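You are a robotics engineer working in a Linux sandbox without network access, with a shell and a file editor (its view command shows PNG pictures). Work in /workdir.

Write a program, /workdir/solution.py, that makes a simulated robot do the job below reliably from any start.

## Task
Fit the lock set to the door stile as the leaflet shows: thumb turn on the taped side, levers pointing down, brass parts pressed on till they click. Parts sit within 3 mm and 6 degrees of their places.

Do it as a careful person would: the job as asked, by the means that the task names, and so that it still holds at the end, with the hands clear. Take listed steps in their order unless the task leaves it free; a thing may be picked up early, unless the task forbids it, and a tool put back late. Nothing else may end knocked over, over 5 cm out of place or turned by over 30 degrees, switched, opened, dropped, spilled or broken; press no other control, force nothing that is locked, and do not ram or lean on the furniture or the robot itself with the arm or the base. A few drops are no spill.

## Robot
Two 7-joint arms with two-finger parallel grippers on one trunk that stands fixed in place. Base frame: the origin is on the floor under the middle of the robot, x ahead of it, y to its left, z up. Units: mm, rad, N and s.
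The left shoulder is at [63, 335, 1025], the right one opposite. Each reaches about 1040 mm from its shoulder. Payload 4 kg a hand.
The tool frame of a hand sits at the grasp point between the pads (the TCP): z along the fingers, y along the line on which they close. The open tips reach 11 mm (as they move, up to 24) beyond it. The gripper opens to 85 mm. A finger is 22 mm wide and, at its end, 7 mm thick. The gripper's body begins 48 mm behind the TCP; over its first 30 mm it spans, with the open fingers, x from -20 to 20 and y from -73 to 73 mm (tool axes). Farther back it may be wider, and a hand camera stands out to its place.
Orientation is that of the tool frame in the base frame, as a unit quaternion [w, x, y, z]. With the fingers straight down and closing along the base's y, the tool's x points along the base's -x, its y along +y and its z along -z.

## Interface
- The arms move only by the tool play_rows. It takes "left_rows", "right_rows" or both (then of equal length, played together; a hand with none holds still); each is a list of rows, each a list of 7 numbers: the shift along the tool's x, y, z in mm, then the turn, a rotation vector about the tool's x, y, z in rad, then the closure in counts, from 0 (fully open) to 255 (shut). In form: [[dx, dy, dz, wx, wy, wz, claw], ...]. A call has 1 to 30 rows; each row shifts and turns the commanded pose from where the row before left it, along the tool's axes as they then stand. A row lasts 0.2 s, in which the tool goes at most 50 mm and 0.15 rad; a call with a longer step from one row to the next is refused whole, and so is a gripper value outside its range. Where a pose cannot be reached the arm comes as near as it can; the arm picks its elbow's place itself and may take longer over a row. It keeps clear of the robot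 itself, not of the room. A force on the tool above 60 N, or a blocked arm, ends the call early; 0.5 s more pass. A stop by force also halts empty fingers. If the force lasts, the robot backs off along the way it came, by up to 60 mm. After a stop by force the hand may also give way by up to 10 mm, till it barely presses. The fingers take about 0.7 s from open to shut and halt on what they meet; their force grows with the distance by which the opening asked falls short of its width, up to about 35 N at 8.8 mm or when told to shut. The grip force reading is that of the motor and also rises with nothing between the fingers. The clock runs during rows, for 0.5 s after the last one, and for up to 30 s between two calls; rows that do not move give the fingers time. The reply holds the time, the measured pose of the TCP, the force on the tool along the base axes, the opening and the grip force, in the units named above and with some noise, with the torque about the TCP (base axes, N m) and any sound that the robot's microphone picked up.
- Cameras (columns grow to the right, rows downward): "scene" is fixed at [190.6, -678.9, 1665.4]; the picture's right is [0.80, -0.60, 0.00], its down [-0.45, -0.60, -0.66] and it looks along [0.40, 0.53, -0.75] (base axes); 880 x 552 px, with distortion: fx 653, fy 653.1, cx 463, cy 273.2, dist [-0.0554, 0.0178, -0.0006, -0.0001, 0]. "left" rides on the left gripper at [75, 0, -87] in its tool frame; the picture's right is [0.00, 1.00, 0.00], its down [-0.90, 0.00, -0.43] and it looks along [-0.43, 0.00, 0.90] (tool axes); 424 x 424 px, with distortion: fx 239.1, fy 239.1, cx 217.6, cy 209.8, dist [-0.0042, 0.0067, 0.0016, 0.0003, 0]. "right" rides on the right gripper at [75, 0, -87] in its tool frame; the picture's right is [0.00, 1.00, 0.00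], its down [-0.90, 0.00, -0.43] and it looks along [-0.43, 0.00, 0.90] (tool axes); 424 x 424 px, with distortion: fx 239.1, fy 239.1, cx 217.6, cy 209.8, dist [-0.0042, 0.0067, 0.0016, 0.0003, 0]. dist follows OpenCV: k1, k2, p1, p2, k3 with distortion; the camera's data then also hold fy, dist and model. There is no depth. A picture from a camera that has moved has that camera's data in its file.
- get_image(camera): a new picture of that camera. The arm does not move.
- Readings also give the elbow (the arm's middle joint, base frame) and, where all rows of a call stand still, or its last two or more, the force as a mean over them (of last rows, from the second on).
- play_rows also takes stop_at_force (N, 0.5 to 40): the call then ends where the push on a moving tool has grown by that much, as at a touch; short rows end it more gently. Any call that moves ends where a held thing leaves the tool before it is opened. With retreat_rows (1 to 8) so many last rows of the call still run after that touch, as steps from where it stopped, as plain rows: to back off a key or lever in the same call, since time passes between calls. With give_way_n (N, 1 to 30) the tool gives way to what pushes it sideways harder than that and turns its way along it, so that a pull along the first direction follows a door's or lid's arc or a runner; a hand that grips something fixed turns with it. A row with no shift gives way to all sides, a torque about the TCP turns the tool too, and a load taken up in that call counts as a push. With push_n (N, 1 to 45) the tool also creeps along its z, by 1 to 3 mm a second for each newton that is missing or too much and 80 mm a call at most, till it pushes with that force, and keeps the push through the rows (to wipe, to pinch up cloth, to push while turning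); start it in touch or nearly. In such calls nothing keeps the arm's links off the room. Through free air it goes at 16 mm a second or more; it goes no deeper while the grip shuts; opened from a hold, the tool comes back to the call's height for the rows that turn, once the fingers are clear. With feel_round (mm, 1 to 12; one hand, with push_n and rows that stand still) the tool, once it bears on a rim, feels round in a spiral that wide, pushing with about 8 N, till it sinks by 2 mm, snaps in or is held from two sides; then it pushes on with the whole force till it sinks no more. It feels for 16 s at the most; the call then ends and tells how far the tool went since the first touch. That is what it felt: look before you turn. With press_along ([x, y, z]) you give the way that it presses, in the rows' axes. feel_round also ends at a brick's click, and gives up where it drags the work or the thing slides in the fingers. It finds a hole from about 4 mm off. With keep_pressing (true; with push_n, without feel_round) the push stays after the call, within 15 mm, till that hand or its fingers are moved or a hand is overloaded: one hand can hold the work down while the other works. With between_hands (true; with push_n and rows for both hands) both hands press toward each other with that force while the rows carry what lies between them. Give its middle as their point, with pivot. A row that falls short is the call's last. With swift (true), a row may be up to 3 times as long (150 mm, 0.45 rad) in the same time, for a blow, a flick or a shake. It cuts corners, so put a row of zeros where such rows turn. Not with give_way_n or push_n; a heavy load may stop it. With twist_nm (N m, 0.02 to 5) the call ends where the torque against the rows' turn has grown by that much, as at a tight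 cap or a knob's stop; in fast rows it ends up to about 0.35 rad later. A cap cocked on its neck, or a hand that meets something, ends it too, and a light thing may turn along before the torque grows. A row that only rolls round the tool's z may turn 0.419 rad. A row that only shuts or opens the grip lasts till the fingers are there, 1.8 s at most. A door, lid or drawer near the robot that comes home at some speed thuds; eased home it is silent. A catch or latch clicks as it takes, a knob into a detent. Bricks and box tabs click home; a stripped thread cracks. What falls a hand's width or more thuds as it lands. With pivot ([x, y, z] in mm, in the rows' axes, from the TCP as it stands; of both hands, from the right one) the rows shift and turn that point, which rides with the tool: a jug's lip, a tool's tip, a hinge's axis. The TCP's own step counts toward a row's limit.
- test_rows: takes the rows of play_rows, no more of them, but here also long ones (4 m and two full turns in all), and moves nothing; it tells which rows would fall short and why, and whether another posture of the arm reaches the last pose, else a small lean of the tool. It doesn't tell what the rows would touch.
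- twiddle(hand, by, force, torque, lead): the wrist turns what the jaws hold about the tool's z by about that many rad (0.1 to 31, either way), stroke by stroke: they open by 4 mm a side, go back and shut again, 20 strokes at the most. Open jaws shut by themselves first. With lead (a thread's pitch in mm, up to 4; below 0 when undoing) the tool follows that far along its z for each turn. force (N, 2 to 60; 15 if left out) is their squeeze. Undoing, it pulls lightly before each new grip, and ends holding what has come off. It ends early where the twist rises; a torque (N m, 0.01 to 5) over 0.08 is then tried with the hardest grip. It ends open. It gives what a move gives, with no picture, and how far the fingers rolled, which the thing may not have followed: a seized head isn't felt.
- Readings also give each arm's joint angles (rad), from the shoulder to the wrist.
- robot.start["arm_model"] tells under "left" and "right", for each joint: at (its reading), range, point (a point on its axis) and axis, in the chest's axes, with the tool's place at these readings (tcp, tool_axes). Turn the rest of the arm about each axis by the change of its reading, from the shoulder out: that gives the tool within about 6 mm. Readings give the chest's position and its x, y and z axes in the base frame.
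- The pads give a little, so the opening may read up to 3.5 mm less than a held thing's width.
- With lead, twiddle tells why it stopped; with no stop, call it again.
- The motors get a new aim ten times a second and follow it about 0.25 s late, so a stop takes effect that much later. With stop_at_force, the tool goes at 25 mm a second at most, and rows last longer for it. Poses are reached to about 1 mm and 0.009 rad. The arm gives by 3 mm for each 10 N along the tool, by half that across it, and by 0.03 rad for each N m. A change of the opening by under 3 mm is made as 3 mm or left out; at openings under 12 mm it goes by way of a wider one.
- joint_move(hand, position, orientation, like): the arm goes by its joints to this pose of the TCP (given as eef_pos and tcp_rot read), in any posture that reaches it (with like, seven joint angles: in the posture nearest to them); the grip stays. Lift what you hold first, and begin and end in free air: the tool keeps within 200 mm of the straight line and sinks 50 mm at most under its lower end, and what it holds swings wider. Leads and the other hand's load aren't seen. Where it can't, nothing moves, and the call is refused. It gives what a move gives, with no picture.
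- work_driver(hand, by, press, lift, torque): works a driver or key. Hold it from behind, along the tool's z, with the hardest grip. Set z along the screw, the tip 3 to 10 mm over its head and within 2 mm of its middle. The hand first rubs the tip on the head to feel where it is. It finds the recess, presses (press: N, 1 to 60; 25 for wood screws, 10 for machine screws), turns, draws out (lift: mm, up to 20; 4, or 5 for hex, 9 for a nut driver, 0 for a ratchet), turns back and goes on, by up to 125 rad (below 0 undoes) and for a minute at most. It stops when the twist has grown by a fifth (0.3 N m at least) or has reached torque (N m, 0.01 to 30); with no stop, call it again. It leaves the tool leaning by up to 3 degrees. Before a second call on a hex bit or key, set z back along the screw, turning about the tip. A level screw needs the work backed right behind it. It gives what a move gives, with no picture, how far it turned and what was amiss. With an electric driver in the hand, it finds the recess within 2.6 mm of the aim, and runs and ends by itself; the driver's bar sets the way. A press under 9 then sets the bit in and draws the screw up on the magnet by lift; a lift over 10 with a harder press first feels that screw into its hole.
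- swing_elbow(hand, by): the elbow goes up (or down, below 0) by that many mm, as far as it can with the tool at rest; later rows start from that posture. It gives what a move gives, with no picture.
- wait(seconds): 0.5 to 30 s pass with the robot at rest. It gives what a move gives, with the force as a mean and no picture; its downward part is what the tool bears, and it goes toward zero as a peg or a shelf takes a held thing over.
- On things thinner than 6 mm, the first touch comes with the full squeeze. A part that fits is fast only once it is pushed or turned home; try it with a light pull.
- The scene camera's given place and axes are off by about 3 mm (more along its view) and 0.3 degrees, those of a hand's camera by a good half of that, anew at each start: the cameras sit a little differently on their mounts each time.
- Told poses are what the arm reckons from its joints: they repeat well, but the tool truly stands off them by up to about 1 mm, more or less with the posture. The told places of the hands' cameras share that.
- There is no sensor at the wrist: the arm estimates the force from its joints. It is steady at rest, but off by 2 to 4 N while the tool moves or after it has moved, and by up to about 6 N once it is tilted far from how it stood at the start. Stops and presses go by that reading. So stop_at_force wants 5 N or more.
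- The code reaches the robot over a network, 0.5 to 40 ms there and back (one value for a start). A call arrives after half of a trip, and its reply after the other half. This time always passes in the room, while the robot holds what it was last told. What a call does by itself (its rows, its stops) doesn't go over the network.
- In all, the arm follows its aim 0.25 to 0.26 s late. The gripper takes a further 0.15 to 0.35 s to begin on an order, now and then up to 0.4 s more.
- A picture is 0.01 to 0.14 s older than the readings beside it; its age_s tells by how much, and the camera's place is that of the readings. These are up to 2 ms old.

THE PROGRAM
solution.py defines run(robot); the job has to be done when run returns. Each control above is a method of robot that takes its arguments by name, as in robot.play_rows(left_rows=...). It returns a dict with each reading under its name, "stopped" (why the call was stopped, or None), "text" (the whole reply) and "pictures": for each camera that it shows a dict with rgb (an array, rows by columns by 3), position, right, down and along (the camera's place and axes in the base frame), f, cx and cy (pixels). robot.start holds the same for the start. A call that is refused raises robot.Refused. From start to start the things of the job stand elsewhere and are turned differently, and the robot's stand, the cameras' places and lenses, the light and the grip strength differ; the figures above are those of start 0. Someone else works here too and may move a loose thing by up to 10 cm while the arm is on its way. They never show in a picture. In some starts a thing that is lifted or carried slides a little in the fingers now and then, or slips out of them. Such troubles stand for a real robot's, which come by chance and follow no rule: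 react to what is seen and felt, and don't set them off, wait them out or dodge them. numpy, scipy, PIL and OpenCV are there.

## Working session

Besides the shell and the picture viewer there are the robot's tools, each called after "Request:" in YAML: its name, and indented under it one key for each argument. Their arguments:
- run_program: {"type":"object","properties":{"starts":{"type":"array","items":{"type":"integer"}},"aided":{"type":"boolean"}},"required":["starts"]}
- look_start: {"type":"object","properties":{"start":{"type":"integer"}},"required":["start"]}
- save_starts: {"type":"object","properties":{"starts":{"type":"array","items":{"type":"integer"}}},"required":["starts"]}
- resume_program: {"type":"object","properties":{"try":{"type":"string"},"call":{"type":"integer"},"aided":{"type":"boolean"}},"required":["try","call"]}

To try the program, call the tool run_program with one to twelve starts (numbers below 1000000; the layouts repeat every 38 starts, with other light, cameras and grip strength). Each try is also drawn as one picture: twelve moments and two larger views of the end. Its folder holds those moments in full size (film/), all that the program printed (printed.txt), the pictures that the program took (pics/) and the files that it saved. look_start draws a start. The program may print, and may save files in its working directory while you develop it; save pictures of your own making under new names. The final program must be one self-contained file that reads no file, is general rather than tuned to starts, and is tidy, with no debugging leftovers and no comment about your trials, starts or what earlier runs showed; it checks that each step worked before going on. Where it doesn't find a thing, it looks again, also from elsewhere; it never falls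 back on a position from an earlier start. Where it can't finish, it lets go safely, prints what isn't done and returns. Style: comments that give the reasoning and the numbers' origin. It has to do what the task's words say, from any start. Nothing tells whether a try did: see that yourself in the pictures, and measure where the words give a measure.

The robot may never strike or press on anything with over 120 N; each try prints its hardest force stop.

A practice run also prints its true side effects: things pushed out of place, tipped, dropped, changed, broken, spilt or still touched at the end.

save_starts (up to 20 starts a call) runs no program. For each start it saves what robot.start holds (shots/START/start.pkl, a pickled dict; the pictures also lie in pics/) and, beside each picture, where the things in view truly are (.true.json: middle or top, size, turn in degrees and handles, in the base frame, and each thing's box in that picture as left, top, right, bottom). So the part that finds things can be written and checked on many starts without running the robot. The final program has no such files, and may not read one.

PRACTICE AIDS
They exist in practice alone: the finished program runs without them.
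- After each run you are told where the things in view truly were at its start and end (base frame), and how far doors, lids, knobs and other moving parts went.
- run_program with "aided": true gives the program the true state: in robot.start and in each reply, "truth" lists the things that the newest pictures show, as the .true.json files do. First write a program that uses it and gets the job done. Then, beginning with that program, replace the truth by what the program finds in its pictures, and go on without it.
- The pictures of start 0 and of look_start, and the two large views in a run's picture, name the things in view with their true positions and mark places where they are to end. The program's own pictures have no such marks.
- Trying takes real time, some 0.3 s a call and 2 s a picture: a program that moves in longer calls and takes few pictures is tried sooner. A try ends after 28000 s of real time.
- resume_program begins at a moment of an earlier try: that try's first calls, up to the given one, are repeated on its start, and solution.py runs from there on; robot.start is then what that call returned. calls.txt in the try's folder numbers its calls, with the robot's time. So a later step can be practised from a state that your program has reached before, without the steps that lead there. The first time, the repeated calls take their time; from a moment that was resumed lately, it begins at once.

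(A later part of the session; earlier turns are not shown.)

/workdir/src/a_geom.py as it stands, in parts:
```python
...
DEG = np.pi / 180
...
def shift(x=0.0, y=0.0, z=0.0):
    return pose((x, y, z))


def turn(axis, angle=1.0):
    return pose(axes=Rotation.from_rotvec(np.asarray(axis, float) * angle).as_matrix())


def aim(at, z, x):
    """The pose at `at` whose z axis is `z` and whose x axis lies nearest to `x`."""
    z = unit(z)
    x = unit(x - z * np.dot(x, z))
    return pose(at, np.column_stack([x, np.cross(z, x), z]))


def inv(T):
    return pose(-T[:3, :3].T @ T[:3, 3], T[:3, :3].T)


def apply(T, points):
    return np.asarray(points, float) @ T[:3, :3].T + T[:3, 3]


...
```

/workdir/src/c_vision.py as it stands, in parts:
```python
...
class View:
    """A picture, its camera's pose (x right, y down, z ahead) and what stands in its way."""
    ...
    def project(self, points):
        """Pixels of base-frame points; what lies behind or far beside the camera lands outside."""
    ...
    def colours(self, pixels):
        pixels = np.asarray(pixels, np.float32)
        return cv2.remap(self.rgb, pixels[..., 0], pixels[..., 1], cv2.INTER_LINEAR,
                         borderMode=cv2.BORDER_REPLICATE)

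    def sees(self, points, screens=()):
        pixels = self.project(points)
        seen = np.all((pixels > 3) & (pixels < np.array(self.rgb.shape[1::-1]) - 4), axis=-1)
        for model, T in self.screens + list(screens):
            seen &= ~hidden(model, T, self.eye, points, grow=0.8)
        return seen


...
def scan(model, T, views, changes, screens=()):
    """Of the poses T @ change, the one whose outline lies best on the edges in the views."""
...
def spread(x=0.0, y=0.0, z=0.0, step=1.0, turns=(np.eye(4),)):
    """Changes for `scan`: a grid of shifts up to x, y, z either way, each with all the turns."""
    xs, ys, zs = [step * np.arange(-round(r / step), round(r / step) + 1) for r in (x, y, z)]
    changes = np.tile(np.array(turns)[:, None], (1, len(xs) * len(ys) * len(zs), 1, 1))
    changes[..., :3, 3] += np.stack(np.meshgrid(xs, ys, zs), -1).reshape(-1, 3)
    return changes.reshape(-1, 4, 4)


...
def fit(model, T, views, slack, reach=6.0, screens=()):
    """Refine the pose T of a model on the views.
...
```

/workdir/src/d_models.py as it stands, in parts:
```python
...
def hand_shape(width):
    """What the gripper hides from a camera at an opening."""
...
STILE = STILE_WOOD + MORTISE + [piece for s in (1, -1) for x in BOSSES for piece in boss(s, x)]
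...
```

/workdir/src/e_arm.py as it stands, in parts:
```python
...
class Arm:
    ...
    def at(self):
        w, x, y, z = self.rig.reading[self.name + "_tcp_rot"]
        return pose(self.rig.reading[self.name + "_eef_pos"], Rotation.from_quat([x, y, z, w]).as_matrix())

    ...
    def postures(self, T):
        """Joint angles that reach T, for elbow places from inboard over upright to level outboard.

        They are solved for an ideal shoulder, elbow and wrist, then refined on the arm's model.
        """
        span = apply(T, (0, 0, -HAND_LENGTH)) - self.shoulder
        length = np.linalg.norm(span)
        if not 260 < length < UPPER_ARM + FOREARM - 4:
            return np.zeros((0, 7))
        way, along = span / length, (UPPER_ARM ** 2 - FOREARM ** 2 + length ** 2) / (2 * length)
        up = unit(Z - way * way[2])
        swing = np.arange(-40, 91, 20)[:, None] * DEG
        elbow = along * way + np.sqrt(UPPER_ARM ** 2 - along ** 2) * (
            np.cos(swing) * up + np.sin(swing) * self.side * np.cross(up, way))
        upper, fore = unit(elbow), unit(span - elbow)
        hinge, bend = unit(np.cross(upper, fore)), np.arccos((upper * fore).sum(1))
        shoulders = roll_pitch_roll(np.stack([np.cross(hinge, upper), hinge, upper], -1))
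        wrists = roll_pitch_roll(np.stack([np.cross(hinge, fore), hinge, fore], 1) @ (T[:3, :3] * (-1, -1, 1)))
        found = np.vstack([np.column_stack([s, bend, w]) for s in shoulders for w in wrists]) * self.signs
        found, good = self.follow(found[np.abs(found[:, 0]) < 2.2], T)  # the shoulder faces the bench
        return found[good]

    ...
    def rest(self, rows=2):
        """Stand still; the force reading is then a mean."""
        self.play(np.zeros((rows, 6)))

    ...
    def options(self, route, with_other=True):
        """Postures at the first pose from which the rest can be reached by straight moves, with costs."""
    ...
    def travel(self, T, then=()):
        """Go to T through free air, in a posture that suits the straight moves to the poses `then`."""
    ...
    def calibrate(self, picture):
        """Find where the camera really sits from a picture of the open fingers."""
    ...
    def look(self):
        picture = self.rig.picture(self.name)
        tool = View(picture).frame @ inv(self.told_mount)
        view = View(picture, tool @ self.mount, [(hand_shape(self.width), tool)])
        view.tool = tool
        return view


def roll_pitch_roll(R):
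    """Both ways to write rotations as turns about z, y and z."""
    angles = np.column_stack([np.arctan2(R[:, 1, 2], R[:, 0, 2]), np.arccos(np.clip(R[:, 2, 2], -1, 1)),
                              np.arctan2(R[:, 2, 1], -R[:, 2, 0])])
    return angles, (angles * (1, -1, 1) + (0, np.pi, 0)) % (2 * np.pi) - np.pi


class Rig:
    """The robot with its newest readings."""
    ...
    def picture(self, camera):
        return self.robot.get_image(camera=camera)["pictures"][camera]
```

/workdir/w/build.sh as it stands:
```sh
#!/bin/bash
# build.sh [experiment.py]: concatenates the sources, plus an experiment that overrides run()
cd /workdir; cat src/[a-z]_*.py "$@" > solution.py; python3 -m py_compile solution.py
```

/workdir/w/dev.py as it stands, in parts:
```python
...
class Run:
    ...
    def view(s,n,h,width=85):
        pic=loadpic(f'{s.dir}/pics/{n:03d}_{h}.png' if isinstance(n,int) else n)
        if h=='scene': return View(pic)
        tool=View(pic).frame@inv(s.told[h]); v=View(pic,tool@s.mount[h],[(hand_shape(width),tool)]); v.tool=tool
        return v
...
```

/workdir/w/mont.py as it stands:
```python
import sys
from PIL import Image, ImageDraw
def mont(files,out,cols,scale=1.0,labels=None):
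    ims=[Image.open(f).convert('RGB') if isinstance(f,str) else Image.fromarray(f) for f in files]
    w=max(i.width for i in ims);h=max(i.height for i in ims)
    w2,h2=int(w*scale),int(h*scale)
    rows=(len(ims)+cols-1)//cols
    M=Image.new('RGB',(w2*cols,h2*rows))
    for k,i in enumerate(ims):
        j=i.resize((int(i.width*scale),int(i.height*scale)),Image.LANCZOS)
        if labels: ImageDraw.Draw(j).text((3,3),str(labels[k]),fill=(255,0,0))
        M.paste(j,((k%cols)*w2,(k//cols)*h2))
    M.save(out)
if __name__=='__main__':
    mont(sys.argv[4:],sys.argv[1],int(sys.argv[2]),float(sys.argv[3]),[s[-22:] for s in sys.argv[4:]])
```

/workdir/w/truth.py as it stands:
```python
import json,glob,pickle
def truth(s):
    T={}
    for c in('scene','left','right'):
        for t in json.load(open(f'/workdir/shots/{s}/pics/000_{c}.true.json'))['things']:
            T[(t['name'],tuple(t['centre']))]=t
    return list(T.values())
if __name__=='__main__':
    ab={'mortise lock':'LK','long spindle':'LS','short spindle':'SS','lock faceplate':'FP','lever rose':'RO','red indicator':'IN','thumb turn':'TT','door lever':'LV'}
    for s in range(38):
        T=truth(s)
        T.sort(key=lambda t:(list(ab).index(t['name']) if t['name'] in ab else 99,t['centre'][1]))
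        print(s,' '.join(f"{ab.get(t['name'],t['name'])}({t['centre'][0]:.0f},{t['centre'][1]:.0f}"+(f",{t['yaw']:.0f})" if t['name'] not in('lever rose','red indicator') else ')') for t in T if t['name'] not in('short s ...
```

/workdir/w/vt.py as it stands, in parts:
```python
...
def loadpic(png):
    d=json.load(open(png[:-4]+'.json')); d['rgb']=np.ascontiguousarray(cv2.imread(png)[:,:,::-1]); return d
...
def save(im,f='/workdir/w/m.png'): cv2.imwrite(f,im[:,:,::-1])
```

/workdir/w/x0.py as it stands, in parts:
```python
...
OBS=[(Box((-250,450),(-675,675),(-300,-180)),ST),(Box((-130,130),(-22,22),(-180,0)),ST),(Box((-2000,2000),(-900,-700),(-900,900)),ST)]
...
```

View /workdir/w/m.png

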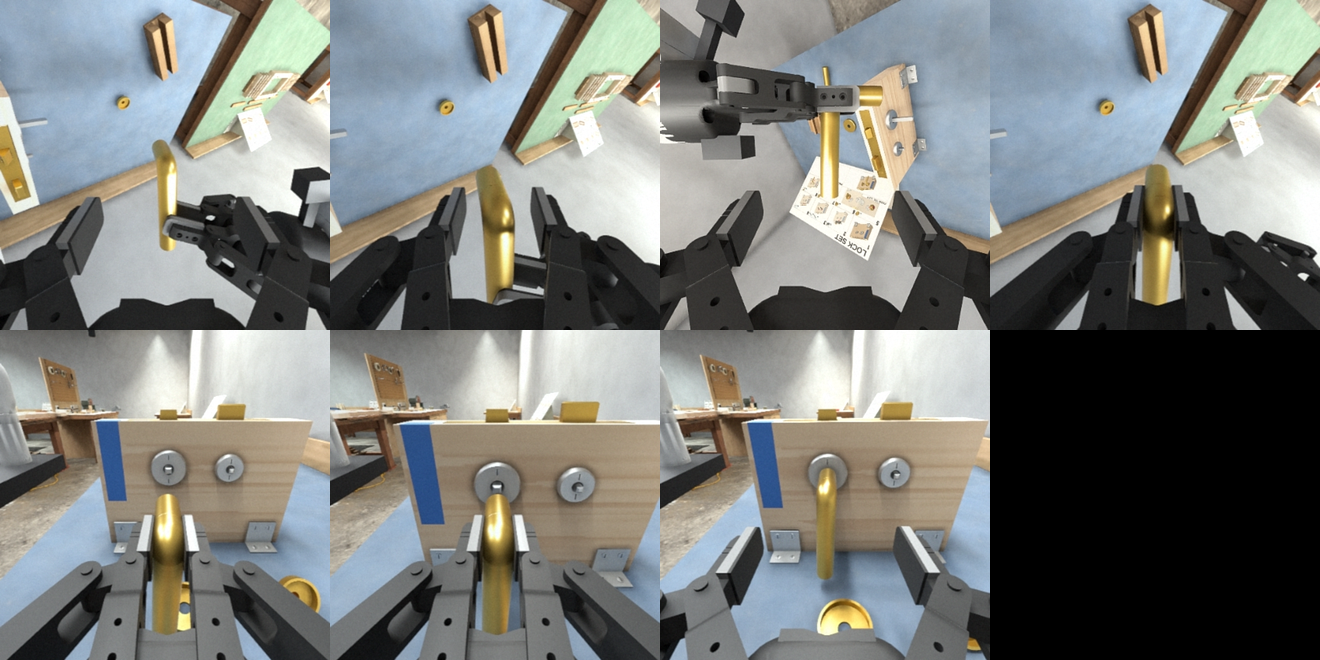

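```bash
cd /workdir
python3 - <<'EOF'
import json,glob,pickle,numpy as np
S=pickle.load(open('/workdir/w/stilexy.pkl','rb'))
j=json.load(open('/workdir/shots/0/pics/000_scene.true.json')); print([k for k in j], {k:v for k,v in j.items() if k!='things'})
names=set()
for s in range(38):
    for c in('scene','left','right'):
        for t in json.load(open(f'/workdir/shots/{s}/pics/000_{c}.true.json'))['things']: names.add(t['name'])
print(names)
EOF
grep -rl -i leaflet start0 shots/0 2>/dev/null | head; cat start0/pics/000_scene.json | head -c 900
```

```text
['time_s', 'things'] {'time_s': 0.0}
{'mortise lock', 'short spindle', 'lock holder', 'lever rose', 'door lever', 'lock faceplate', 'parts rest', 'thumb turn', 'long spindle', 'red indicator'}
{"position": [190.6, -678.9, 1665.4], "right": [0.8003, -0.5996, 0.0], "down": [-0.4497, -0.6002, -0.6615], "along": [0.3966, 0.5294, -0.75], "f": 653.0, "cx": 463.0, "cy": 273.2, "fy": 653.1, "dist": [-0.0554, 0.0178, -0.0006, -0.0001, 0], "model": "radial", "age_s": 0.078}
```

```bash
cd /workdir; df -h . | tail -1; du -sh runs; python3 - <<'EOF'
s=open('src/e_arm.py').read()
s=s.replace("""        wrists = roll_pitch_roll(np.stack([np.cross(hinge, fore), hinge, fore], 1) @ (T[:3, :3] * (-1, -1, 1)))
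        found = np.vstack([np.column_stack([s, bend, w]) for s in shoulders for w in wrists]) * self.signs
""","""        wrist = roll_pitch_roll(np.stack([np.cross(hinge, fore), hinge, fore], 1) @ (T[:3, :3] * (-1, -1, 1)))[0]
        found = np.vstack([np.column_stack([shoulder, bend, wrist]) for shoulder in shoulders]) * self.signs
""")
open('src/e_arm.py','w').write(s)
EOF
cat > w/e7.py <<'EOF'
def stile_guesses(view):
    xs, ys = np.arange(200, 1100, 2.0), np.arange(-600, 600, 2.0)
    points = np.stack([*np.meshgrid(xs, ys), np.full((len(ys), len(xs)), 920.0)], -1)
    rgb = view.colours(view.project(points))
    light = np.log(rgb[..., 0] + 20)
    rim = cv2.blur(light, (100, 3))
    merit = np.minimum(np.roll(rim, 8, 0), np.roll(rim, -8, 0)) - cv2.blur(light, (50, 4))
    merit *= cv2.blur(view.sees(points).astype(np.float32), (100, 20)) > 0.5
    merit *= cv2.blur((rgb[..., 0] - rgb[..., 2]) / (rgb[..., 0] + 20), (100, 20)) > 0.03
    for _ in range(2):
        i, j = np.unravel_index(merit.argmax(), merit.shape)
        merit[max(i - 15, 0):i + 15, max(j - 40, 0):j + 40] = 0
        yield shift(xs[j], ys[i], 920)
def look_at(arm,point,dist):
    best=None
    for slant in(0,12,24,36):
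        for az in (range(0,360,45) if slant else [0]):
            back=(turn(Z,az*DEG)@turn(Y,slant*DEG))[:3,2]
            for roll in range(0,360,45):
                C=aim(point+dist*back,-back,turn(Z,roll*DEG)[:3,0])@turn(X,-9*DEG)
                T=C@inv(arm.mount); g,c=arm.options([T])
                if len(g):
                    c=(c+.15*np.abs(g-arm.joints).sum(1)).min()+slant*.03
                    if best is None or c<best[0]: best=(c,T)
        if best and best[0]<(slant+12)*.03+.3: break
    travel(arm,best[1]); arm.rest(); return arm.look()
def run(robot):
    rig=Rig(robot); rig.n=0; views=[View(robot.start['pictures']['scene'])]
    for arm in rig.arms:
        pic=robot.start['pictures'][arm.name]; sc=arm.calibrate(pic); views.append(View(pic,arm.at@arm.mount,[(hand_shape(85),arm.at)]))
    c=[]
    for v in views:
        for T in stile_guesses(v):
            T=scan(STILE,T,[v],spread(24,6,0,2,[turn(Z,a*DEG) for a in(-4,-2,0,2,4)])); c.append(fit(STILE,T,views,[3,3,.5,.1,.1,3],reach=4))
    S,q=max(c,key=lambda a:a[1])
    rig.fixed['s']=[(b,S) for b,_ in OBS]
    for arm in rig.arms:
        views.append(look_at(arm,apply(S,(0,arm.side*240,-180)),520))
    views.append(View(rig.picture('scene')))
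    pickle.dump((S,[dict(frame=v.frame,focal=v.focal,centre=v.centre,lens=v.lens,tool=v.screens[0][1] if v.screens else None) for v in views]),open('views.pkl','wb'))
    print(S[:3,3],q)
EOF
w/build.sh w/x0.py w/e7.py
```

```text
/dev/vda        252G  1.7G   80G   3% /
140M	runs
```

Request:
run_program:
  starts: [39,78,117,156,195,234,273,312,351,390,429,468]

```text
start 39: the program ran to its end; ended at 16 s after 7 calls; force stops 0; side effects: none; picture: runs/018_start39/film.png
truly, at the start (base frame, mm): mortise lock middle [759.0, 331.0, 799.0], turned -72.0 degrees; long spindle middle [690.0, -265.0, 764.0], turned -94.0 degrees; short spindle middle [630.0, -261.0, 763.0], turned -94.0 degrees; lock faceplate middle [750.0, -269.0, 761.0], turned -4.0 degrees; lever rose middle [641.0, -58.0, 745.0], turned 177.0 degrees; lever rose middle [769.0, 165.0, 745.0], turned -150.0 degrees; red indicator middle [495.0, 409.0, 750.0], turned -170.0 degrees; thumb turn middle [546.0, -201.0, 758.0], turned 6.0 degrees; door lever middle [651.0, 198.0, 749.0], turned -143.0 degrees; door lever middle [534.0, -115.0, 749.0], turned -173.0 degrees
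truly, at the end (base frame, mm): mortise lock middle [759.0, 331.0, 799.0], turned -72.0 degrees; long spindle middle [690.0, -265.0, 764.0], turned -94.0 degrees; short spindle middle [630.0, -261.0, 763.0], turned -94.0 degrees; lock faceplate middle [750.0, -269.0, 761.0], turned -4.0 degrees; lever rose middle [641.0, -58.0, 745.0], turned 177.0 degrees; lever rose middle [769.0, 165.0, 745.0], turned -150.0 degrees; red indicator middle [495.0, 409.0, 750.0], turned -170.0 degrees; thumb turn middle [546.0, -201.0, 758.0], turned 6.0 degrees; door lever middle [651.0, 198.0, 749.0], turned -143.0 degrees; door lever middle [534.0, -115.0, 749.0], turned -173.0 degrees; parts rest middle [695.0, -265.0, 750.0], turned -94.0 degrees; lock holder middle [759.0, 331.0, 760.0], turned -72.0 degrees
travel left [ 1.93 -0.48  1.55  1.54  0.43  1.15  0.45] calls 1 dt 8.3
travel right [ 0.09  0.51  0.01  0.87 -0.19  1.54  0.69] calls 1 dt 6.0
[668.93  52.28 918.99] 0.5875815239815104

start 78: the program ran to its end; ended at 17 s after 7 calls; force stops 0; side effects: none; picture: runs/018_start78/film.png
truly, at the start (base frame, mm): mortise lock middle [733.0, 217.0, 799.0], turned -101.0 degrees; long spindle middle [504.0, -424.0, 764.0], turned -112.0 degrees; short spindle middle [448.0, -401.0, 763.0], turned -112.0 degrees; lock faceplate middle [559.0, -446.0, 761.0], turned -22.0 degrees; lever rose middle [586.0, 210.0, 745.0], turned 59.0 degrees; lever rose middle [640.0, -174.0, 745.0], turned -175.0 degrees; red indicator middle [474.0, 366.0, 750.0], turned -160.0 degrees; thumb turn middle [420.0, -286.0, 758.0], turned -97.0 degrees; door lever middle [586.0, 44.0, 749.0], turned 150.0 degrees; door lever middle [526.0, -187.0, 749.0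], turned -147.0 degrees; parts rest middle [508.0, -425.0, 750.0], turned -112.0 degrees
truly, at the end (base frame, mm): mortise lock middle [733.0, 217.0, 799.0], turned -101.0 degrees; long spindle middle [504.0, -424.0, 764.0], turned -112.0 degrees; short spindle middle [448.0, -401.0, 763.0], turned -112.0 degrees; lock faceplate middle [559.0, -446.0, 761.0], turned -22.0 degrees; lever rose middle [586.0, 210.0, 745.0], turned 59.0 degrees; lever rose middle [640.0, -174.0, 745.0], turned -175.0 degrees; red indicator middle [474.0, 366.0, 750.0], turned -160.0 degrees; thumb turn middle [420.0, -286.0, 758.0], turned -97.0 degrees; door lever middle [586.0, 44.0, 749.0], turned 150.0 degrees; door lever middle [526.0, -187.0, 749.0], turned -147.0 degrees; lock holder middle [733.0, 217.0, 760.0], turned -101.0 degrees; parts rest middle [508.0, -425.0, 750.0], turned -112.0 degrees
  # 1 joint_move ['head pan, tilt: [-0.063, 0.878]']
travel left [-0.25  0.44 -0.62  1.07  0.12  1.45  0.5 ] calls 1 dt 9.4
  # 2 play_rows ['head pan, tilt: [-0.063, 0.878]']
  # 4 joint_move ['head pan, tilt: [-0.063, 0.878]']
travel right [-0.45  0.44 -0.59  1.05  0.05  1.5   0.72] calls 1 dt 6.0
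  # 5 play_rows ['head pan, tilt: [-0.063, 0.878]']
[619.63 -50.05 918.72] 0.5434148527268263

start 117: the program ran to its end; ended at 14 s after 7 calls; force stops 0; side effects: none; picture: runs/018_start117/film.png
truly, at the start (base frame, mm): mortise lock middle [607.0, 121.0, 799.0], turned -53.0 degrees; long spindle middle [553.0, -702.0, 764.0], turned -53.0 degrees; short spindle middle [506.0, -738.0, 763.0], turned -53.0 degrees; lock faceplate middle [601.0, -666.0, 761.0], turned 37.0 degrees; lever rose middle [570.0, -443.0, 745.0], turned -134.0 degrees; lever rose middle [367.0, -375.0, 745.0], turned -72.0 degrees; red indicator middle [531.0, -228.0, 750.0], turned -169.0 degrees; thumb turn middle [347.0, -645.0, 758.0], turned -118.0 degrees; door lever middle [513.0, -137.0, 749.0], turned 170.0 degrees; door lever middle [374.0, -511.0, 749.0], turned 149.0 degrees; lock holder middle [607.0, 121.0, 760.0], turned -53.0 degrees
truly, at the end (base frame, mm): mortise lock middle [607.0, 121.0, 799.0], turned -53.0 degrees; long spindle middle [553.0, -702.0, 764.0], turned -53.0 degrees; short spindle middle [506.0, -738.0, 763.0], turned -53.0 degrees; lock faceplate middle [601.0, -666.0, 761.0], turned 37.0 degrees; lever rose middle [570.0, -443.0, 745.0], turned -134.0 degrees; lever rose middle [367.0, -375.0, 745.0], turned -72.0 degrees; red indicator middle [531.0, -228.0, 750.0], turned -169.0 degrees; thumb turn middle [347.0, -645.0, 758.0], turned -118.0 degrees; door lever middle [513.0, -137.0, 749.0], turned 170.0 degrees; door lever middle [374.0, -511.0, 749.0], turned 149.0 degrees; leaflet middle [783.0, -489.0, 873.0], turned -91.0 degrees; lock holder middle [607.0, 121.0, 760.0], turned -53.0 degrees
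travel left [ 0.51  0.55  0.01  0.81 -0.26  1.64  1.04] calls 1 dt 7.1
travel right [-0.16  0.38  0.01  1.07  0.28  1.63 -1.38] calls 1 dt 5.2
[ 521.59 -301.3   918.59] 0.5061730234321404

start 156: the program ran to its end; ended at 17 s after 7 calls; force stops 0; side effects: none; picture: runs/018_start156/film.png
truly, at the start (base frame, mm): mortise lock middle [504.0, 247.0, 799.0], turned -79.0 degrees; long spindle middle [559.0, -449.0, 764.0], turned -57.0 degrees; short spindle middle [509.0, -482.0, 763.0], turned -57.0 degrees; lock faceplate middle [610.0, -417.0, 761.0], turned 33.0 degrees; lever rose middle [615.0, 420.0, 745.0], turned -151.0 degrees; lever rose middle [618.0, -146.0, 745.0], turned 68.0 degrees; red indicator middle [637.0, 44.0, 750.0], turned 107.0 degrees; thumb turn middle [411.0, -336.0, 758.0], turned -20.0 degrees; door lever middle [494.0, 118.0, 749.0], turned -155.0 degrees; door lever middle [484.0, -161.0, 749.0], turned 171.0 degrees; lock holder middle [504.0, 247.0, 760.0], turned -79.0 degrees
truly, at the end (base frame, mm): mortise lock middle [504.0, 247.0, 799.0], turned -79.0 degrees; long spindle middle [559.0, -449.0, 764.0], turned -57.0 degrees; short spindle middle [509.0, -482.0, 763.0], turned -57.0 degrees; lock faceplate middle [610.0, -417.0, 761.0], turned 33.0 degrees; lever rose middle [615.0, 420.0, 745.0], turned -151.0 degrees; lever rose middle [618.0, -146.0, 745.0], turned 68.0 degrees; red indicator middle [637.0, 44.0, 750.0], turned 107.0 degrees; thumb turn middle [411.0, -336.0, 758.0], turned -20.0 degrees; door lever middle [494.0, 118.0, 749.0], turned -155.0 degrees; door lever middle [484.0, -161.0, 749.0], turned 171.0 degrees; lock holder middle [504.0, 247.0, 760.0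], turned -79.0 degrees; parts rest middle [563.0, -447.0, 750.0], turned -57.0 degrees; leaflet middle [866.0, -266.0, 873.0], turned -101.0 degrees
travel left [-0.26  0.43 -0.62  1.09  0.1   1.44  0.51] calls 1 dt 9.4
travel right [-0.46  0.44 -0.61  1.06  0.06  1.49  0.71] calls 1 dt 6.0
[619.4  -49.45 919.74] 0.5512816232469334

start 195: the program ran to its end; ended at 17 s after 7 calls; force stops 0; side effects: none; picture: runs/018_start195/film.png
truly, at the start (base frame, mm): mortise lock middle [694.0, 382.0, 799.0], turned -57.0 degrees; long spindle middle [646.0, -396.0, 764.0], turned -109.0 degrees; short spindle middle [590.0, -376.0, 763.0], turned -109.0 degrees; lock faceplate middle [703.0, -416.0, 761.0], turned -19.0 degrees; lever rose middle [441.0, 56.0, 745.0], turned -131.0 degrees; lever rose middle [595.0, 84.0, 745.0], turned 12.0 degrees; red indicator middle [473.0, 189.0, 750.0], turned -153.0 degrees; thumb turn middle [806.0, -55.0, 758.0], turned -34.0 degrees; door lever middle [664.0, 214.0, 749.0], turned -147.0 degrees; door lever middle [630.0, -230.0, 749.0], turned 148.0 degrees
truly, at the end (base frame, mm): mortise lock middle [694.0, 382.0, 799.0], turned -57.0 degrees; long spindle middle [646.0, -396.0, 764.0], turned -109.0 degrees; short spindle middle [590.0, -376.0, 763.0], turned -109.0 degrees; lock faceplate middle [703.0, -416.0, 761.0], turned -19.0 degrees; lever rose middle [441.0, 56.0, 745.0], turned -131.0 degrees; lever rose middle [595.0, 84.0, 745.0], turned 12.0 degrees; red indicator middle [473.0, 189.0, 750.0], turned -153.0 degrees; thumb turn middle [806.0, -55.0, 758.0], turned -34.0 degrees; door lever middle [664.0, 214.0, 749.0], turned -147.0 degrees; door lever middle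 [630.0, -230.0, 749.0], turned 148.0 degrees; lock holder middle [694.0, 382.0, 760.0], turned -57.0 degrees; parts rest middle [651.0, -398.0, 750.0], turned -109.0 degrees; leaflet middle [893.0, -312.0, 873.0], turned -89.0 degrees
travel left [-0.41  0.42 -0.67  1.11  0.1   1.46  0.6 ] calls 1 dt 9.0
travel right [-0.01  0.38  0.01  1.07 -0.22  1.49  0.81] calls 1 dt 5.7
[617.9    2.21 919.99] 0.4113184651612693

start 234: the program ran to its end; ended at 17 s after 7 calls; force stops 0; side effects: none; picture: runs/018_start234/film.png
truly, at the start (base frame, mm): mortise lock middle [690.0, 222.0, 799.0], turned -87.0 degrees; long spindle middle [598.0, -458.0, 764.0], turned -75.0 degrees; short spindle middle [540.0, -474.0, 763.0], turned -75.0 degrees; lock faceplate middle [656.0, -442.0, 761.0], turned 15.0 degrees; lever rose middle [899.0, 77.0, 745.0], turned 148.0 degrees; lever rose middle [798.0, -1.0, 745.0], turned -40.0 degrees; red indicator middle [480.0, -60.0, 750.0], turned -85.0 degrees; thumb turn middle [553.0, -199.0, 758.0], turned -45.0 degrees; door lever middle [602.0, 121.0, 749.0], turned 154.0 degrees; door lever middle [681.0, -194.0, 749.0], turned -167.0 degrees
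truly, at the end (base frame, mm): mortise lock middle [690.0, 222.0, 799.0], turned -87.0 degrees; long spindle middle [598.0, -458.0, 764.0], turned -75.0 degrees; short spindle middle [540.0, -474.0, 763.0], turned -75.0 degrees; lock faceplate middle [656.0, -442.0, 761.0], turned 15.0 degrees; lever rose middle [899.0, 77.0, 745.0], turned 148.0 degrees; lever rose middle [798.0, -1.0, 745.0], turned -40.0 degrees; red indicator middle [480.0, -60.0, 750.0], turned -85.0 degrees; thumb turn middle [553.0, -199.0, 758.0], turned -45.0 degrees; door lever middle [602.0, 121.0, 749.0], turned 154.0 degrees; door lever middle [681.0, -194.0, 749.0], turned -167.0 degrees; lock holder middle [690.0, 222.0, 760.0], turned -87.0 degrees; parts rest middle [603.0, -457.0, 750.0], turned -75.0 degrees
travel left [-0.02  0.58 -0.49  0.81  0.14  1.54  0.44] calls 1 dt 9.2
travel right [-0.2   0.55  0.01  0.82 -0.24  1.62  0.96] calls 1 dt 5.4
[ 670.54 -100.48  918.54] 0.4179186604197871

start 273: the program ran to its end; ended at 17 s after 7 calls; force stops 0; side effects: none; picture: runs/018_start273/film.png
truly, at the start (base frame, mm): mortise lock middle [694.0, 394.0, 799.0], turned -120.0 degrees; long spindle middle [591.0, -377.0, 764.0], turned -109.0 degrees; short spindle middle [534.0, -358.0, 763.0], turned -109.0 degrees; lock faceplate middle [648.0, -396.0, 761.0], turned -19.0 degrees; lever rose middle [704.0, 252.0, 745.0], turned 88.0 degrees; lever rose middle [654.0, 120.0, 745.0], turned 3.0 degrees; red indicator middle [501.0, 136.0, 750.0], turned 98.0 degrees; thumb turn middle [446.0, -377.0, 758.0], turned 83.0 degrees; door lever middle [589.0, 243.0, 749.0], turned -171.0 degrees; door lever middle [608.0, -184.0, 749.0],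 turned 160.0 degrees
truly, at the end (base frame, mm): mortise lock middle [694.0, 394.0, 799.0], turned -120.0 degrees; long spindle middle [591.0, -377.0, 764.0], turned -109.0 degrees; short spindle middle [534.0, -358.0, 763.0], turned -109.0 degrees; lock faceplate middle [648.0, -396.0, 761.0], turned -19.0 degrees; lever rose middle [704.0, 252.0, 745.0], turned 88.0 degrees; lever rose middle [654.0, 120.0, 745.0], turned 3.0 degrees; red indicator middle [501.0, 136.0, 750.0], turned 98.0 degrees; thumb turn middle [446.0, -377.0, 758.0], turned 83.0 degrees; door lever middle [589.0, 243.0, 749.0], turned -171.0 degrees; door lever middle [608.0, -184.0, 749.0], turned 160.0 degrees; parts rest middle [595.0, -379.0, 750.0], turned -109.0 degrees; lock holder middle [694.0, 394.0, 760.0], turned -120.0 degrees; leaflet middle [884.0, -254.0, 873.0], turned -106.0 degrees
travel left [ 0.01  0.37  0.03  1.08 -0.21  1.49  0.8 ] calls 1 dt 9.1
travel right [-0.38  0.43 -0.65  1.08  0.1   1.46  0.6 ] calls 1 dt 6.3
[619.78   0.48 919.42] 0.6027040217154881

start 312: the program ran to its end; ended at 16 s after 7 calls; force stops 0; side effects: none; picture: runs/018_start312/film.png
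truly, at the start (base frame, mm): mortise lock middle [676.0, 389.0, 799.0], turned -93.0 degrees; long spindle middle [709.0, -290.0, 764.0], turned -107.0 degrees; short spindle middle [652.0, -273.0, 763.0], turned -107.0 degrees; lock faceplate middle [767.0, -308.0, 761.0], turned -17.0 degrees; lever rose middle [468.0, 302.0, 745.0], turned 93.0 degrees; lever rose middle [471.0, -97.0, 745.0], turned -177.0 degrees; red indicator middle [566.0, 311.0, 750.0], turned -5.0 degrees; thumb turn middle [547.0, -228.0, 758.0], turned 13.0 degrees; door lever middle [530.0, 216.0, 749.0], turned 166.0 degrees; door lever middle [587.0, -53.0, 749.0], turned -158.0 degrees
truly, at the end (base frame, mm): mortise lock middle [676.0, 389.0, 799.0], turned -93.0 degrees; long spindle middle [709.0, -290.0, 764.0], turned -107.0 degrees; short spindle middle [652.0, -273.0, 763.0], turned -107.0 degrees; lock faceplate middle [767.0, -308.0, 761.0], turned -17.0 degrees; lever rose middle [468.0, 302.0, 745.0], turned 93.0 degrees; lever rose middle [471.0, -97.0, 745.0], turned -177.0 degrees; red indicator middle [566.0, 311.0, 750.0], turned -5.0 degrees; thumb turn middle [547.0, -228.0, 758.0], turned 13.0 degrees; door lever middle [530.0, 216.0, 749.0], turned 166.0 degrees; door lever middle [587.0, -53.0, 749.0], turned -158.0 degrees; lock holder middle [676.0, 389.0, 760.0], turned -93.0 degrees; parts rest middle [714.0, -292.0, 750.0], turned -107.0 degrees
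travel left [ 1.96 -0.73  1.51  1.36  0.51  1.33  0.5 ] calls 1 dt 8.3
travel right [ 0.09  0.53  0.01  0.83 -0.19  1.56  0.68] calls 1 dt 5.7
[668.26  51.63 919.44] 0.4615562150541878

start 351: the program ran to its end; ended at 14 s after 7 calls; force stops 0; side effects: none; picture: runs/018_start351/film.png
truly, at the start (base frame, mm): mortise lock middle [600.0, 284.0, 799.0], turned -91.0 degrees; long spindle middle [472.0, -418.0, 764.0], turned -90.0 degrees; short spindle middle [412.0, -418.0, 763.0], turned -90.0 degrees; lock faceplate middle [532.0, -419.0, 761.0], turned 0.0 degrees; lever rose middle [655.0, 15.0, 745.0], turned 68.0 degrees; lever rose middle [330.0, -435.0, 745.0], turned 133.0 degrees; red indicator middle [548.0, 122.0, 750.0], turned -114.0 degrees; thumb turn middle [559.0, -186.0, 758.0], turned -123.0 degrees; door lever middle [389.0, 120.0, 749.0], turned -151.0 degrees; door lever middle [385.0, -185.0, 749.0], turned 147.0 degrees; lock holder middle [600.0, 284.0, 760.0], turned -91.0 degrees
truly, at the end (base frame, mm): mortise lock middle [600.0, 284.0, 799.0], turned -91.0 degrees; long spindle middle [472.0, -418.0, 764.0], turned -90.0 degrees; short spindle middle [412.0, -418.0, 763.0], turned -90.0 degrees; lock faceplate middle [532.0, -419.0, 761.0], turned 0.0 degrees; lever rose middle [655.0, 15.0, 745.0], turned 68.0 degrees; lever rose middle [330.0, -435.0, 745.0], turned 133.0 degrees; red indicator middle [548.0, 122.0, 750.0], turned -114.0 degrees; thumb turn middle [559.0, -186.0, 758.0], turned -123.0 degrees; door lever middle [389.0, 120.0, 749.0], turned -151.0 degrees; door lever middle [385.0, -185.0, 749.0], turned 147.0 degrees; parts rest middle [477.0, -418.0, 750.0],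 turned -90.0 degrees; lock holder middle [600.0, 284.0, 760.0], turned -91.0 degrees; leaflet middle [766.0, -348.0, 873.0], turned -100.0 degrees
travel left [-0.25  0.43 -0.65  1.08 -0.02  1.62  1.23] calls 1 dt 6.9
travel right [-0.26  0.15  0.03  1.38 -0.26  1.47  1.08] calls 1 dt 5.0
[ 518.73 -100.35  918.64] 0.617629036410426

start 390: the program ran to its end; ended at 16 s after 7 calls; force stops 0; side effects: none; picture: runs/018_start390/film.png
truly, at the start (base frame, mm): mortise lock middle [528.0, 301.0, 799.0], turned -93.0 degrees; long spindle middle [569.0, -318.0, 764.0], turned -89.0 degrees; short spindle middle [509.0, -319.0, 763.0], turned -89.0 degrees; lock faceplate middle [629.0, -316.0, 761.0], turned 1.0 degrees; lever rose middle [639.0, 90.0, 745.0], turned -57.0 degrees; lever rose middle [557.0, 98.0, 745.0], turned 78.0 degrees; red indicator middle [405.0, 204.0, 750.0], turned 166.0 degrees; thumb turn middle [395.0, -316.0, 758.0], turned -112.0 degrees; door lever middle [408.0, 116.0, 749.0], turned -169.0 degrees; door lever middle [457.0, -136.0, 749.0], turned 168.0 degrees; lock holder middle [528.0, 301.0, 760.0], turned -93.0 degrees
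truly, at the end (base frame, mm): mortise lock middle [528.0, 301.0, 799.0], turned -93.0 degrees; long spindle middle [569.0, -318.0, 764.0], turned -89.0 degrees; short spindle middle [509.0, -319.0, 763.0], turned -89.0 degrees; lock faceplate middle [629.0, -316.0, 761.0], turned 1.0 degrees; lever rose middle [639.0, 90.0, 745.0], turned -57.0 degrees; lever rose middle [557.0, 98.0, 745.0], turned 78.0 degrees; red indicator middle [405.0, 204.0, 750.0], turned 166.0 degrees; thumb turn middle [395.0, -316.0, 758.0], turned -112.0 degrees; door lever middle [408.0, 116.0, 749.0], turned -169.0 degrees; door lever middle [457.0, -136.0, 749.0], turned 168.0 degrees; lock holder middle [528.0, 301.0, 760.0], turned -93.0 degrees; parts rest middle [574.0, -318.0, 750.0], turned -89.0 degrees; leaflet middle [839.0, -290.0, 873.0], turned -75.0 degrees
  # 1 joint_move ['head pan, tilt: [0.103, 0.988]']
travel left [-0.01  0.24  0.    1.27 -0.21  1.43  0.81] calls 1 dt 8.9
  # 2 play_rows ['head pan, tilt: [0.103, 0.988]']
  # 4 joint_move ['head pan, tilt: [0.103, 0.988]']
travel right [ 0.    0.25  0.03  1.26 -0.22  1.44  0.82] calls 1 dt 5.7
  # 5 play_rows ['head pan, tilt: [0.103, 0.988]']
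[569.49  -0.16 919.11] 0.5171736133916421

start 429: the program ran to its end; ended at 14 s after 7 calls; force stops 0; side effects: none; picture: runs/018_start429/film.png
truly, at the start (base frame, mm): mortise lock middle [597.0, 402.0, 799.0], turned -90.0 degrees; long spindle middle [494.0, -334.0, 764.0], turned -108.0 degrees; short spindle middle [437.0, -315.0, 763.0], turned -108.0 degrees; lock faceplate middle [551.0, -352.0, 761.0], turned -18.0 degrees; lever rose middle [632.0, 165.0, 745.0], turned 157.0 degrees; lever rose middle [395.0, -134.0, 745.0], turned -20.0 degrees; red indicator middle [759.0, 272.0, 750.0], turned 125.0 degrees; thumb turn middle [356.0, 94.0, 758.0], turned 106.0 degrees; door lever middle [602.0, 287.0, 749.0], turned -145.0 degrees; door lever middle [519.0, -79.0, 749.0], turned 174.0 degrees
truly, at the end (base frame, mm): mortise lock middle [597.0, 402.0, 799.0], turned -90.0 degrees; long spindle middle [494.0, -334.0, 764.0], turned -108.0 degrees; short spindle middle [437.0, -315.0, 763.0], turned -108.0 degrees; lock faceplate middle [551.0, -352.0, 761.0], turned -18.0 degrees; lever rose middle [632.0, 165.0, 745.0], turned 157.0 degrees; lever rose middle [395.0, -134.0, 745.0], turned -20.0 degrees; red indicator middle [759.0, 272.0, 750.0], turned 125.0 degrees; thumb turn middle [356.0, 94.0, 758.0], turned 106.0 degrees; door lever middle [602.0, 287.0, 749.0], turned -145.0 degrees; door lever middle [519.0, -79.0, 749.0], turned 174.0 degrees; lock holder middle [597.0, 402.0, 760.0], turned -90.0 degrees; parts rest middle [499.0, -335.0, 750.0], turned -108.0 degrees; leaflet middle [802.0, -128.0, 873.0], turned -90.0 degrees
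travel left [ 1.83 -0.47  1.54  1.47  0.24  1.41  1.37] calls 1 dt 6.6
travel right [ 0.12  0.25  0.02  1.26 -0.19  1.41  0.7 ] calls 1 dt 5.8
[570.9   50.09 920.14] 0.49183927335636557

start 468: the program ran to its end; ended at 16 s after 7 calls; force stops 0; side effects: none; picture: runs/018_start468/film.png
truly, at the start (base frame, mm): mortise lock middle [737.0, 359.0, 799.0], turned -105.0 degrees; long spindle middle [552.0, -403.0, 764.0], turned -109.0 degrees; short spindle middle [495.0, -384.0, 763.0], turned -109.0 degrees; lock faceplate middle [609.0, -422.0, 761.0], turned -19.0 degrees; lever rose middle [467.0, 202.0, 745.0], turned 64.0 degrees; lever rose middle [420.0, -176.0, 745.0], turned 165.0 degrees; red indicator middle [629.0, 248.0, 750.0], turned 53.0 degrees; thumb turn middle [437.0, -78.0, 758.0], turned 144.0 degrees; door lever middle [596.0, 143.0, 749.0], turned 171.0 degrees; door lever middle [614.0, -99.0, 749.0], turned -166.0 degrees
truly, at the end (base frame, mm): mortise lock middle [737.0, 359.0, 799.0], turned -105.0 degrees; long spindle middle [552.0, -403.0, 764.0], turned -109.0 degrees; short spindle middle [495.0, -384.0, 763.0], turned -109.0 degrees; lock faceplate middle [609.0, -422.0, 761.0], turned -19.0 degrees; lever rose middle [467.0, 202.0, 745.0], turned 64.0 degrees; lever rose middle [420.0, -176.0, 745.0], turned 165.0 degrees; red indicator middle [629.0, 248.0, 750.0], turned 53.0 degrees; thumb turn middle [437.0, -78.0, 758.0], turned 144.0 degrees; door lever middle [596.0, 143.0, 749.0], turned 171.0 degrees; door lever middle [614.0, -99.0, 749.0], turned -166.0 degrees; leaflet middle [817.0, -371.0, 873.0], turned -89.0 degrees; lock holder middle [737.0, 359.0, 760.0],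 turned -105.0 degrees; parts rest middle [557.0, -405.0, 750.0], turned -109.0 degrees
  # 1 joint_move ['head pan, tilt: [-0.035, 0.909]']
travel left [ 0.01  0.37  0.03  1.1  -0.22  1.47  0.81] calls 1 dt 8.6
  # 2 play_rows ['head pan, tilt: [-0.035, 0.909]']
  # 4 joint_move ['head pan, tilt: [-0.035, 0.909]']
travel right [ 0.    0.37  0.03  1.09 -0.21  1.49  0.8 ] calls 1 dt 5.8
  # 5 play_rows ['head pan, tilt: [-0.035, 0.909]']
[619.64   0.02 919.33] 0.4501449289587173
```

```bash
cd /workdir/w; cat >> dev.py <<'EOF'
def survey(run):
    S,vs=pickle.load(open(run+'/views.pkl','rb')); fs=sorted(glob.glob(run+'/pics/*.png'))
    fs=[f for n in('scene','left','right') for f in fs if f.endswith(f'000_{n}.png')]+[f for f in fs if '/000_' not in f]
    out=[]
    for f,d in zip(fs,vs):
        v=View(loadpic(f),d['frame'],[(hand_shape(85),d['tool'])] if d['tool'] is not None else []); out.append(v)
    return S,out
EOF
cat > t.py <<'EOF'
from dev import *
ims=[]
for r in sorted(glob.glob('/workdir/runs/018*')):
    S,V=survey(r); ims.append(np.hstack([cv2.resize(v.rgb,(250,250),interpolation=cv2.INTER_AREA) for v in V[3:5]]).astype(np.uint8))
save(np.vstack([np.hstack(ims[i:i+3]) for i in range(0,12,3)]))
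EOF
python3 t.py
```

```text
(no output)
```

View /workdir/w/m.png

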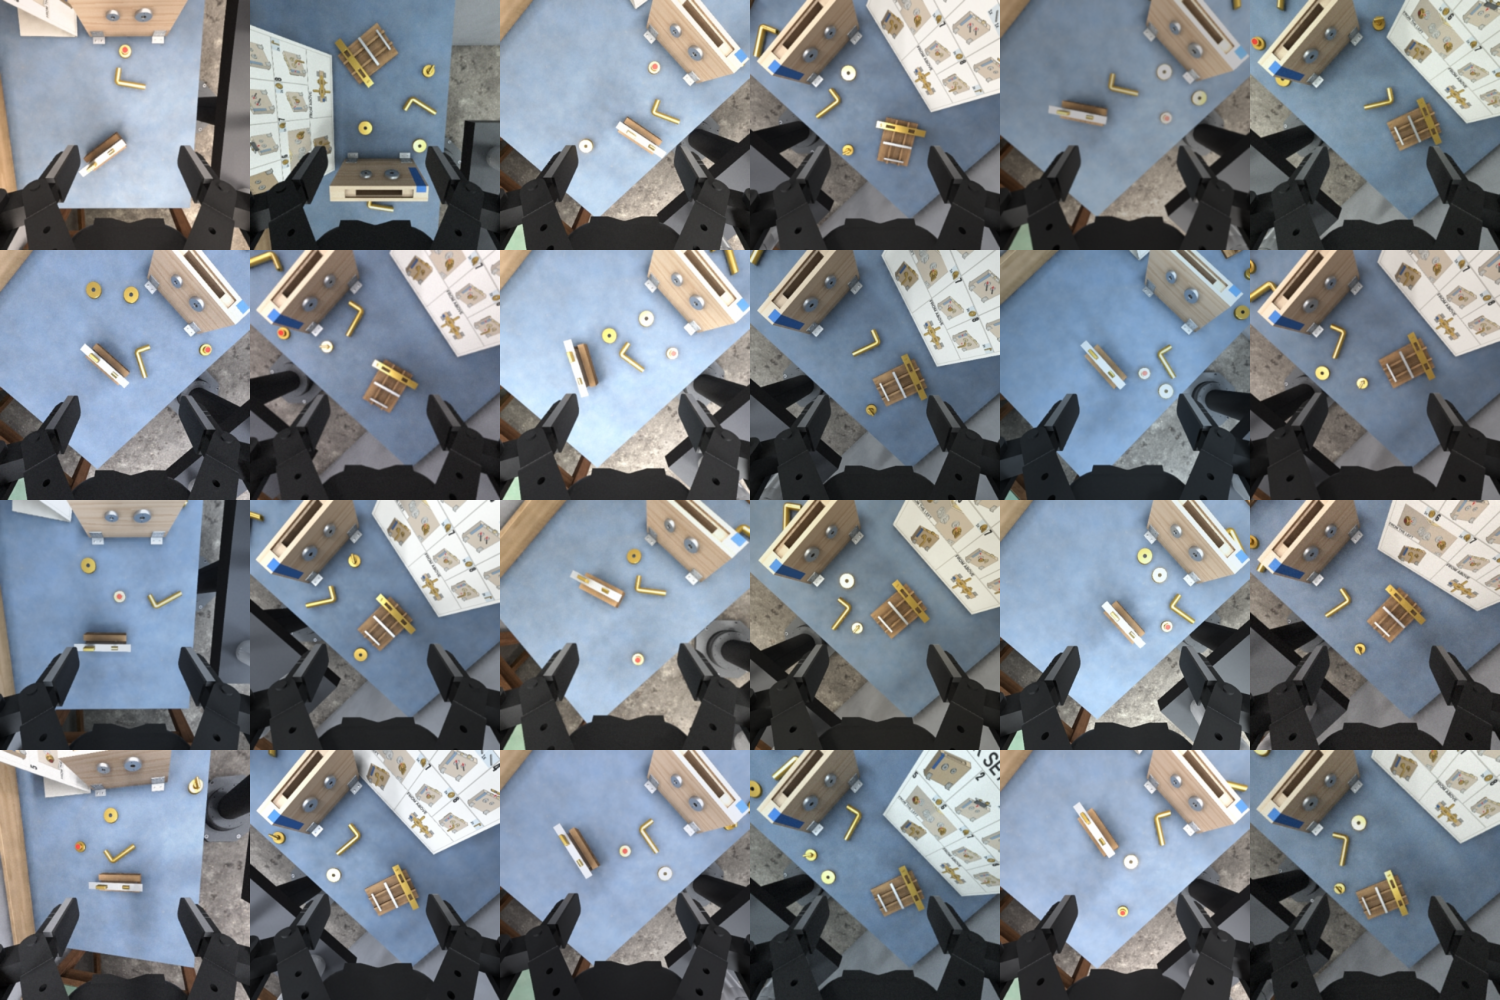

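```bash
cd /workdir/w; python3 -c "
from truth import truth
for s in (3,18):
    for t in truth(s):
        if t['name'] in('lock holder','parts rest'): print(t)
"; cat > t.py <<'EOF'
from dev import *
ims=[]
for r in sorted(glob.glob('/workdir/runs/018*')):
  S,V=survey(r)
  for v,side in zip(V[3:5],(1,-1)):
    xs=np.arange(-245,400,2.); ys=np.arange(-60,560,2.)*side
    P=apply(S,np.stack([*np.meshgrid(xs,ys),np.full((len(ys),len(xs)),-180.)],-1))
    c=v.colours(v.project(P)); ok=v.sees(P,[(STILE,S)])
    w=np.log((c[...,0]+10)/(c[...,2]+10)); m=np.percentile(w[ok],30); w=w-m
    im=cv2.applyColorMap(np.clip(w*400+60,0,255).astype(np.uint8),cv2.COLORMAP_TURBO)[...,::-1]*ok[...,None]
    ims.append(cv2.resize(im.astype(np.uint8),(240,230),interpolation=cv2.INTER_AREA)); print(round(float(m),2),end=' ')
save(np.vstack([np.hstack(ims[i:i+6]) for i in range(0,24,6)]))
EOF
python3 t.py
```

```text
{'name': 'lock holder', 'centre': [607.0, 121.0, 760.0], 'size': [60.0, 150.0, 40.0], 'yaw': -53.0, 'tilt': 0, 'foot_top_z': [740.0, 780.0], 'box': [402, 213, 437, 272]}
{'name': 'parts rest', 'centre': [554.0, -443.0, 750.0], 'size': [120.0, 170.0, 20.0], 'yaw': -110.0, 'tilt': 0, 'foot_top_z': [740.0, 760.0], 'box': [79, 170, 151, 257]}
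-0.15 -0.32 -0.2 -0.25 -0.22 -0.28 -0.31 -0.27 -0.23 -0.32 -0.41 -0.25 -0.36 -0.31 -0.22 -0.2 -0.28 -0.22 -0.29 -0.33 -0.28 -0.35 -0.25 -0.29 
```

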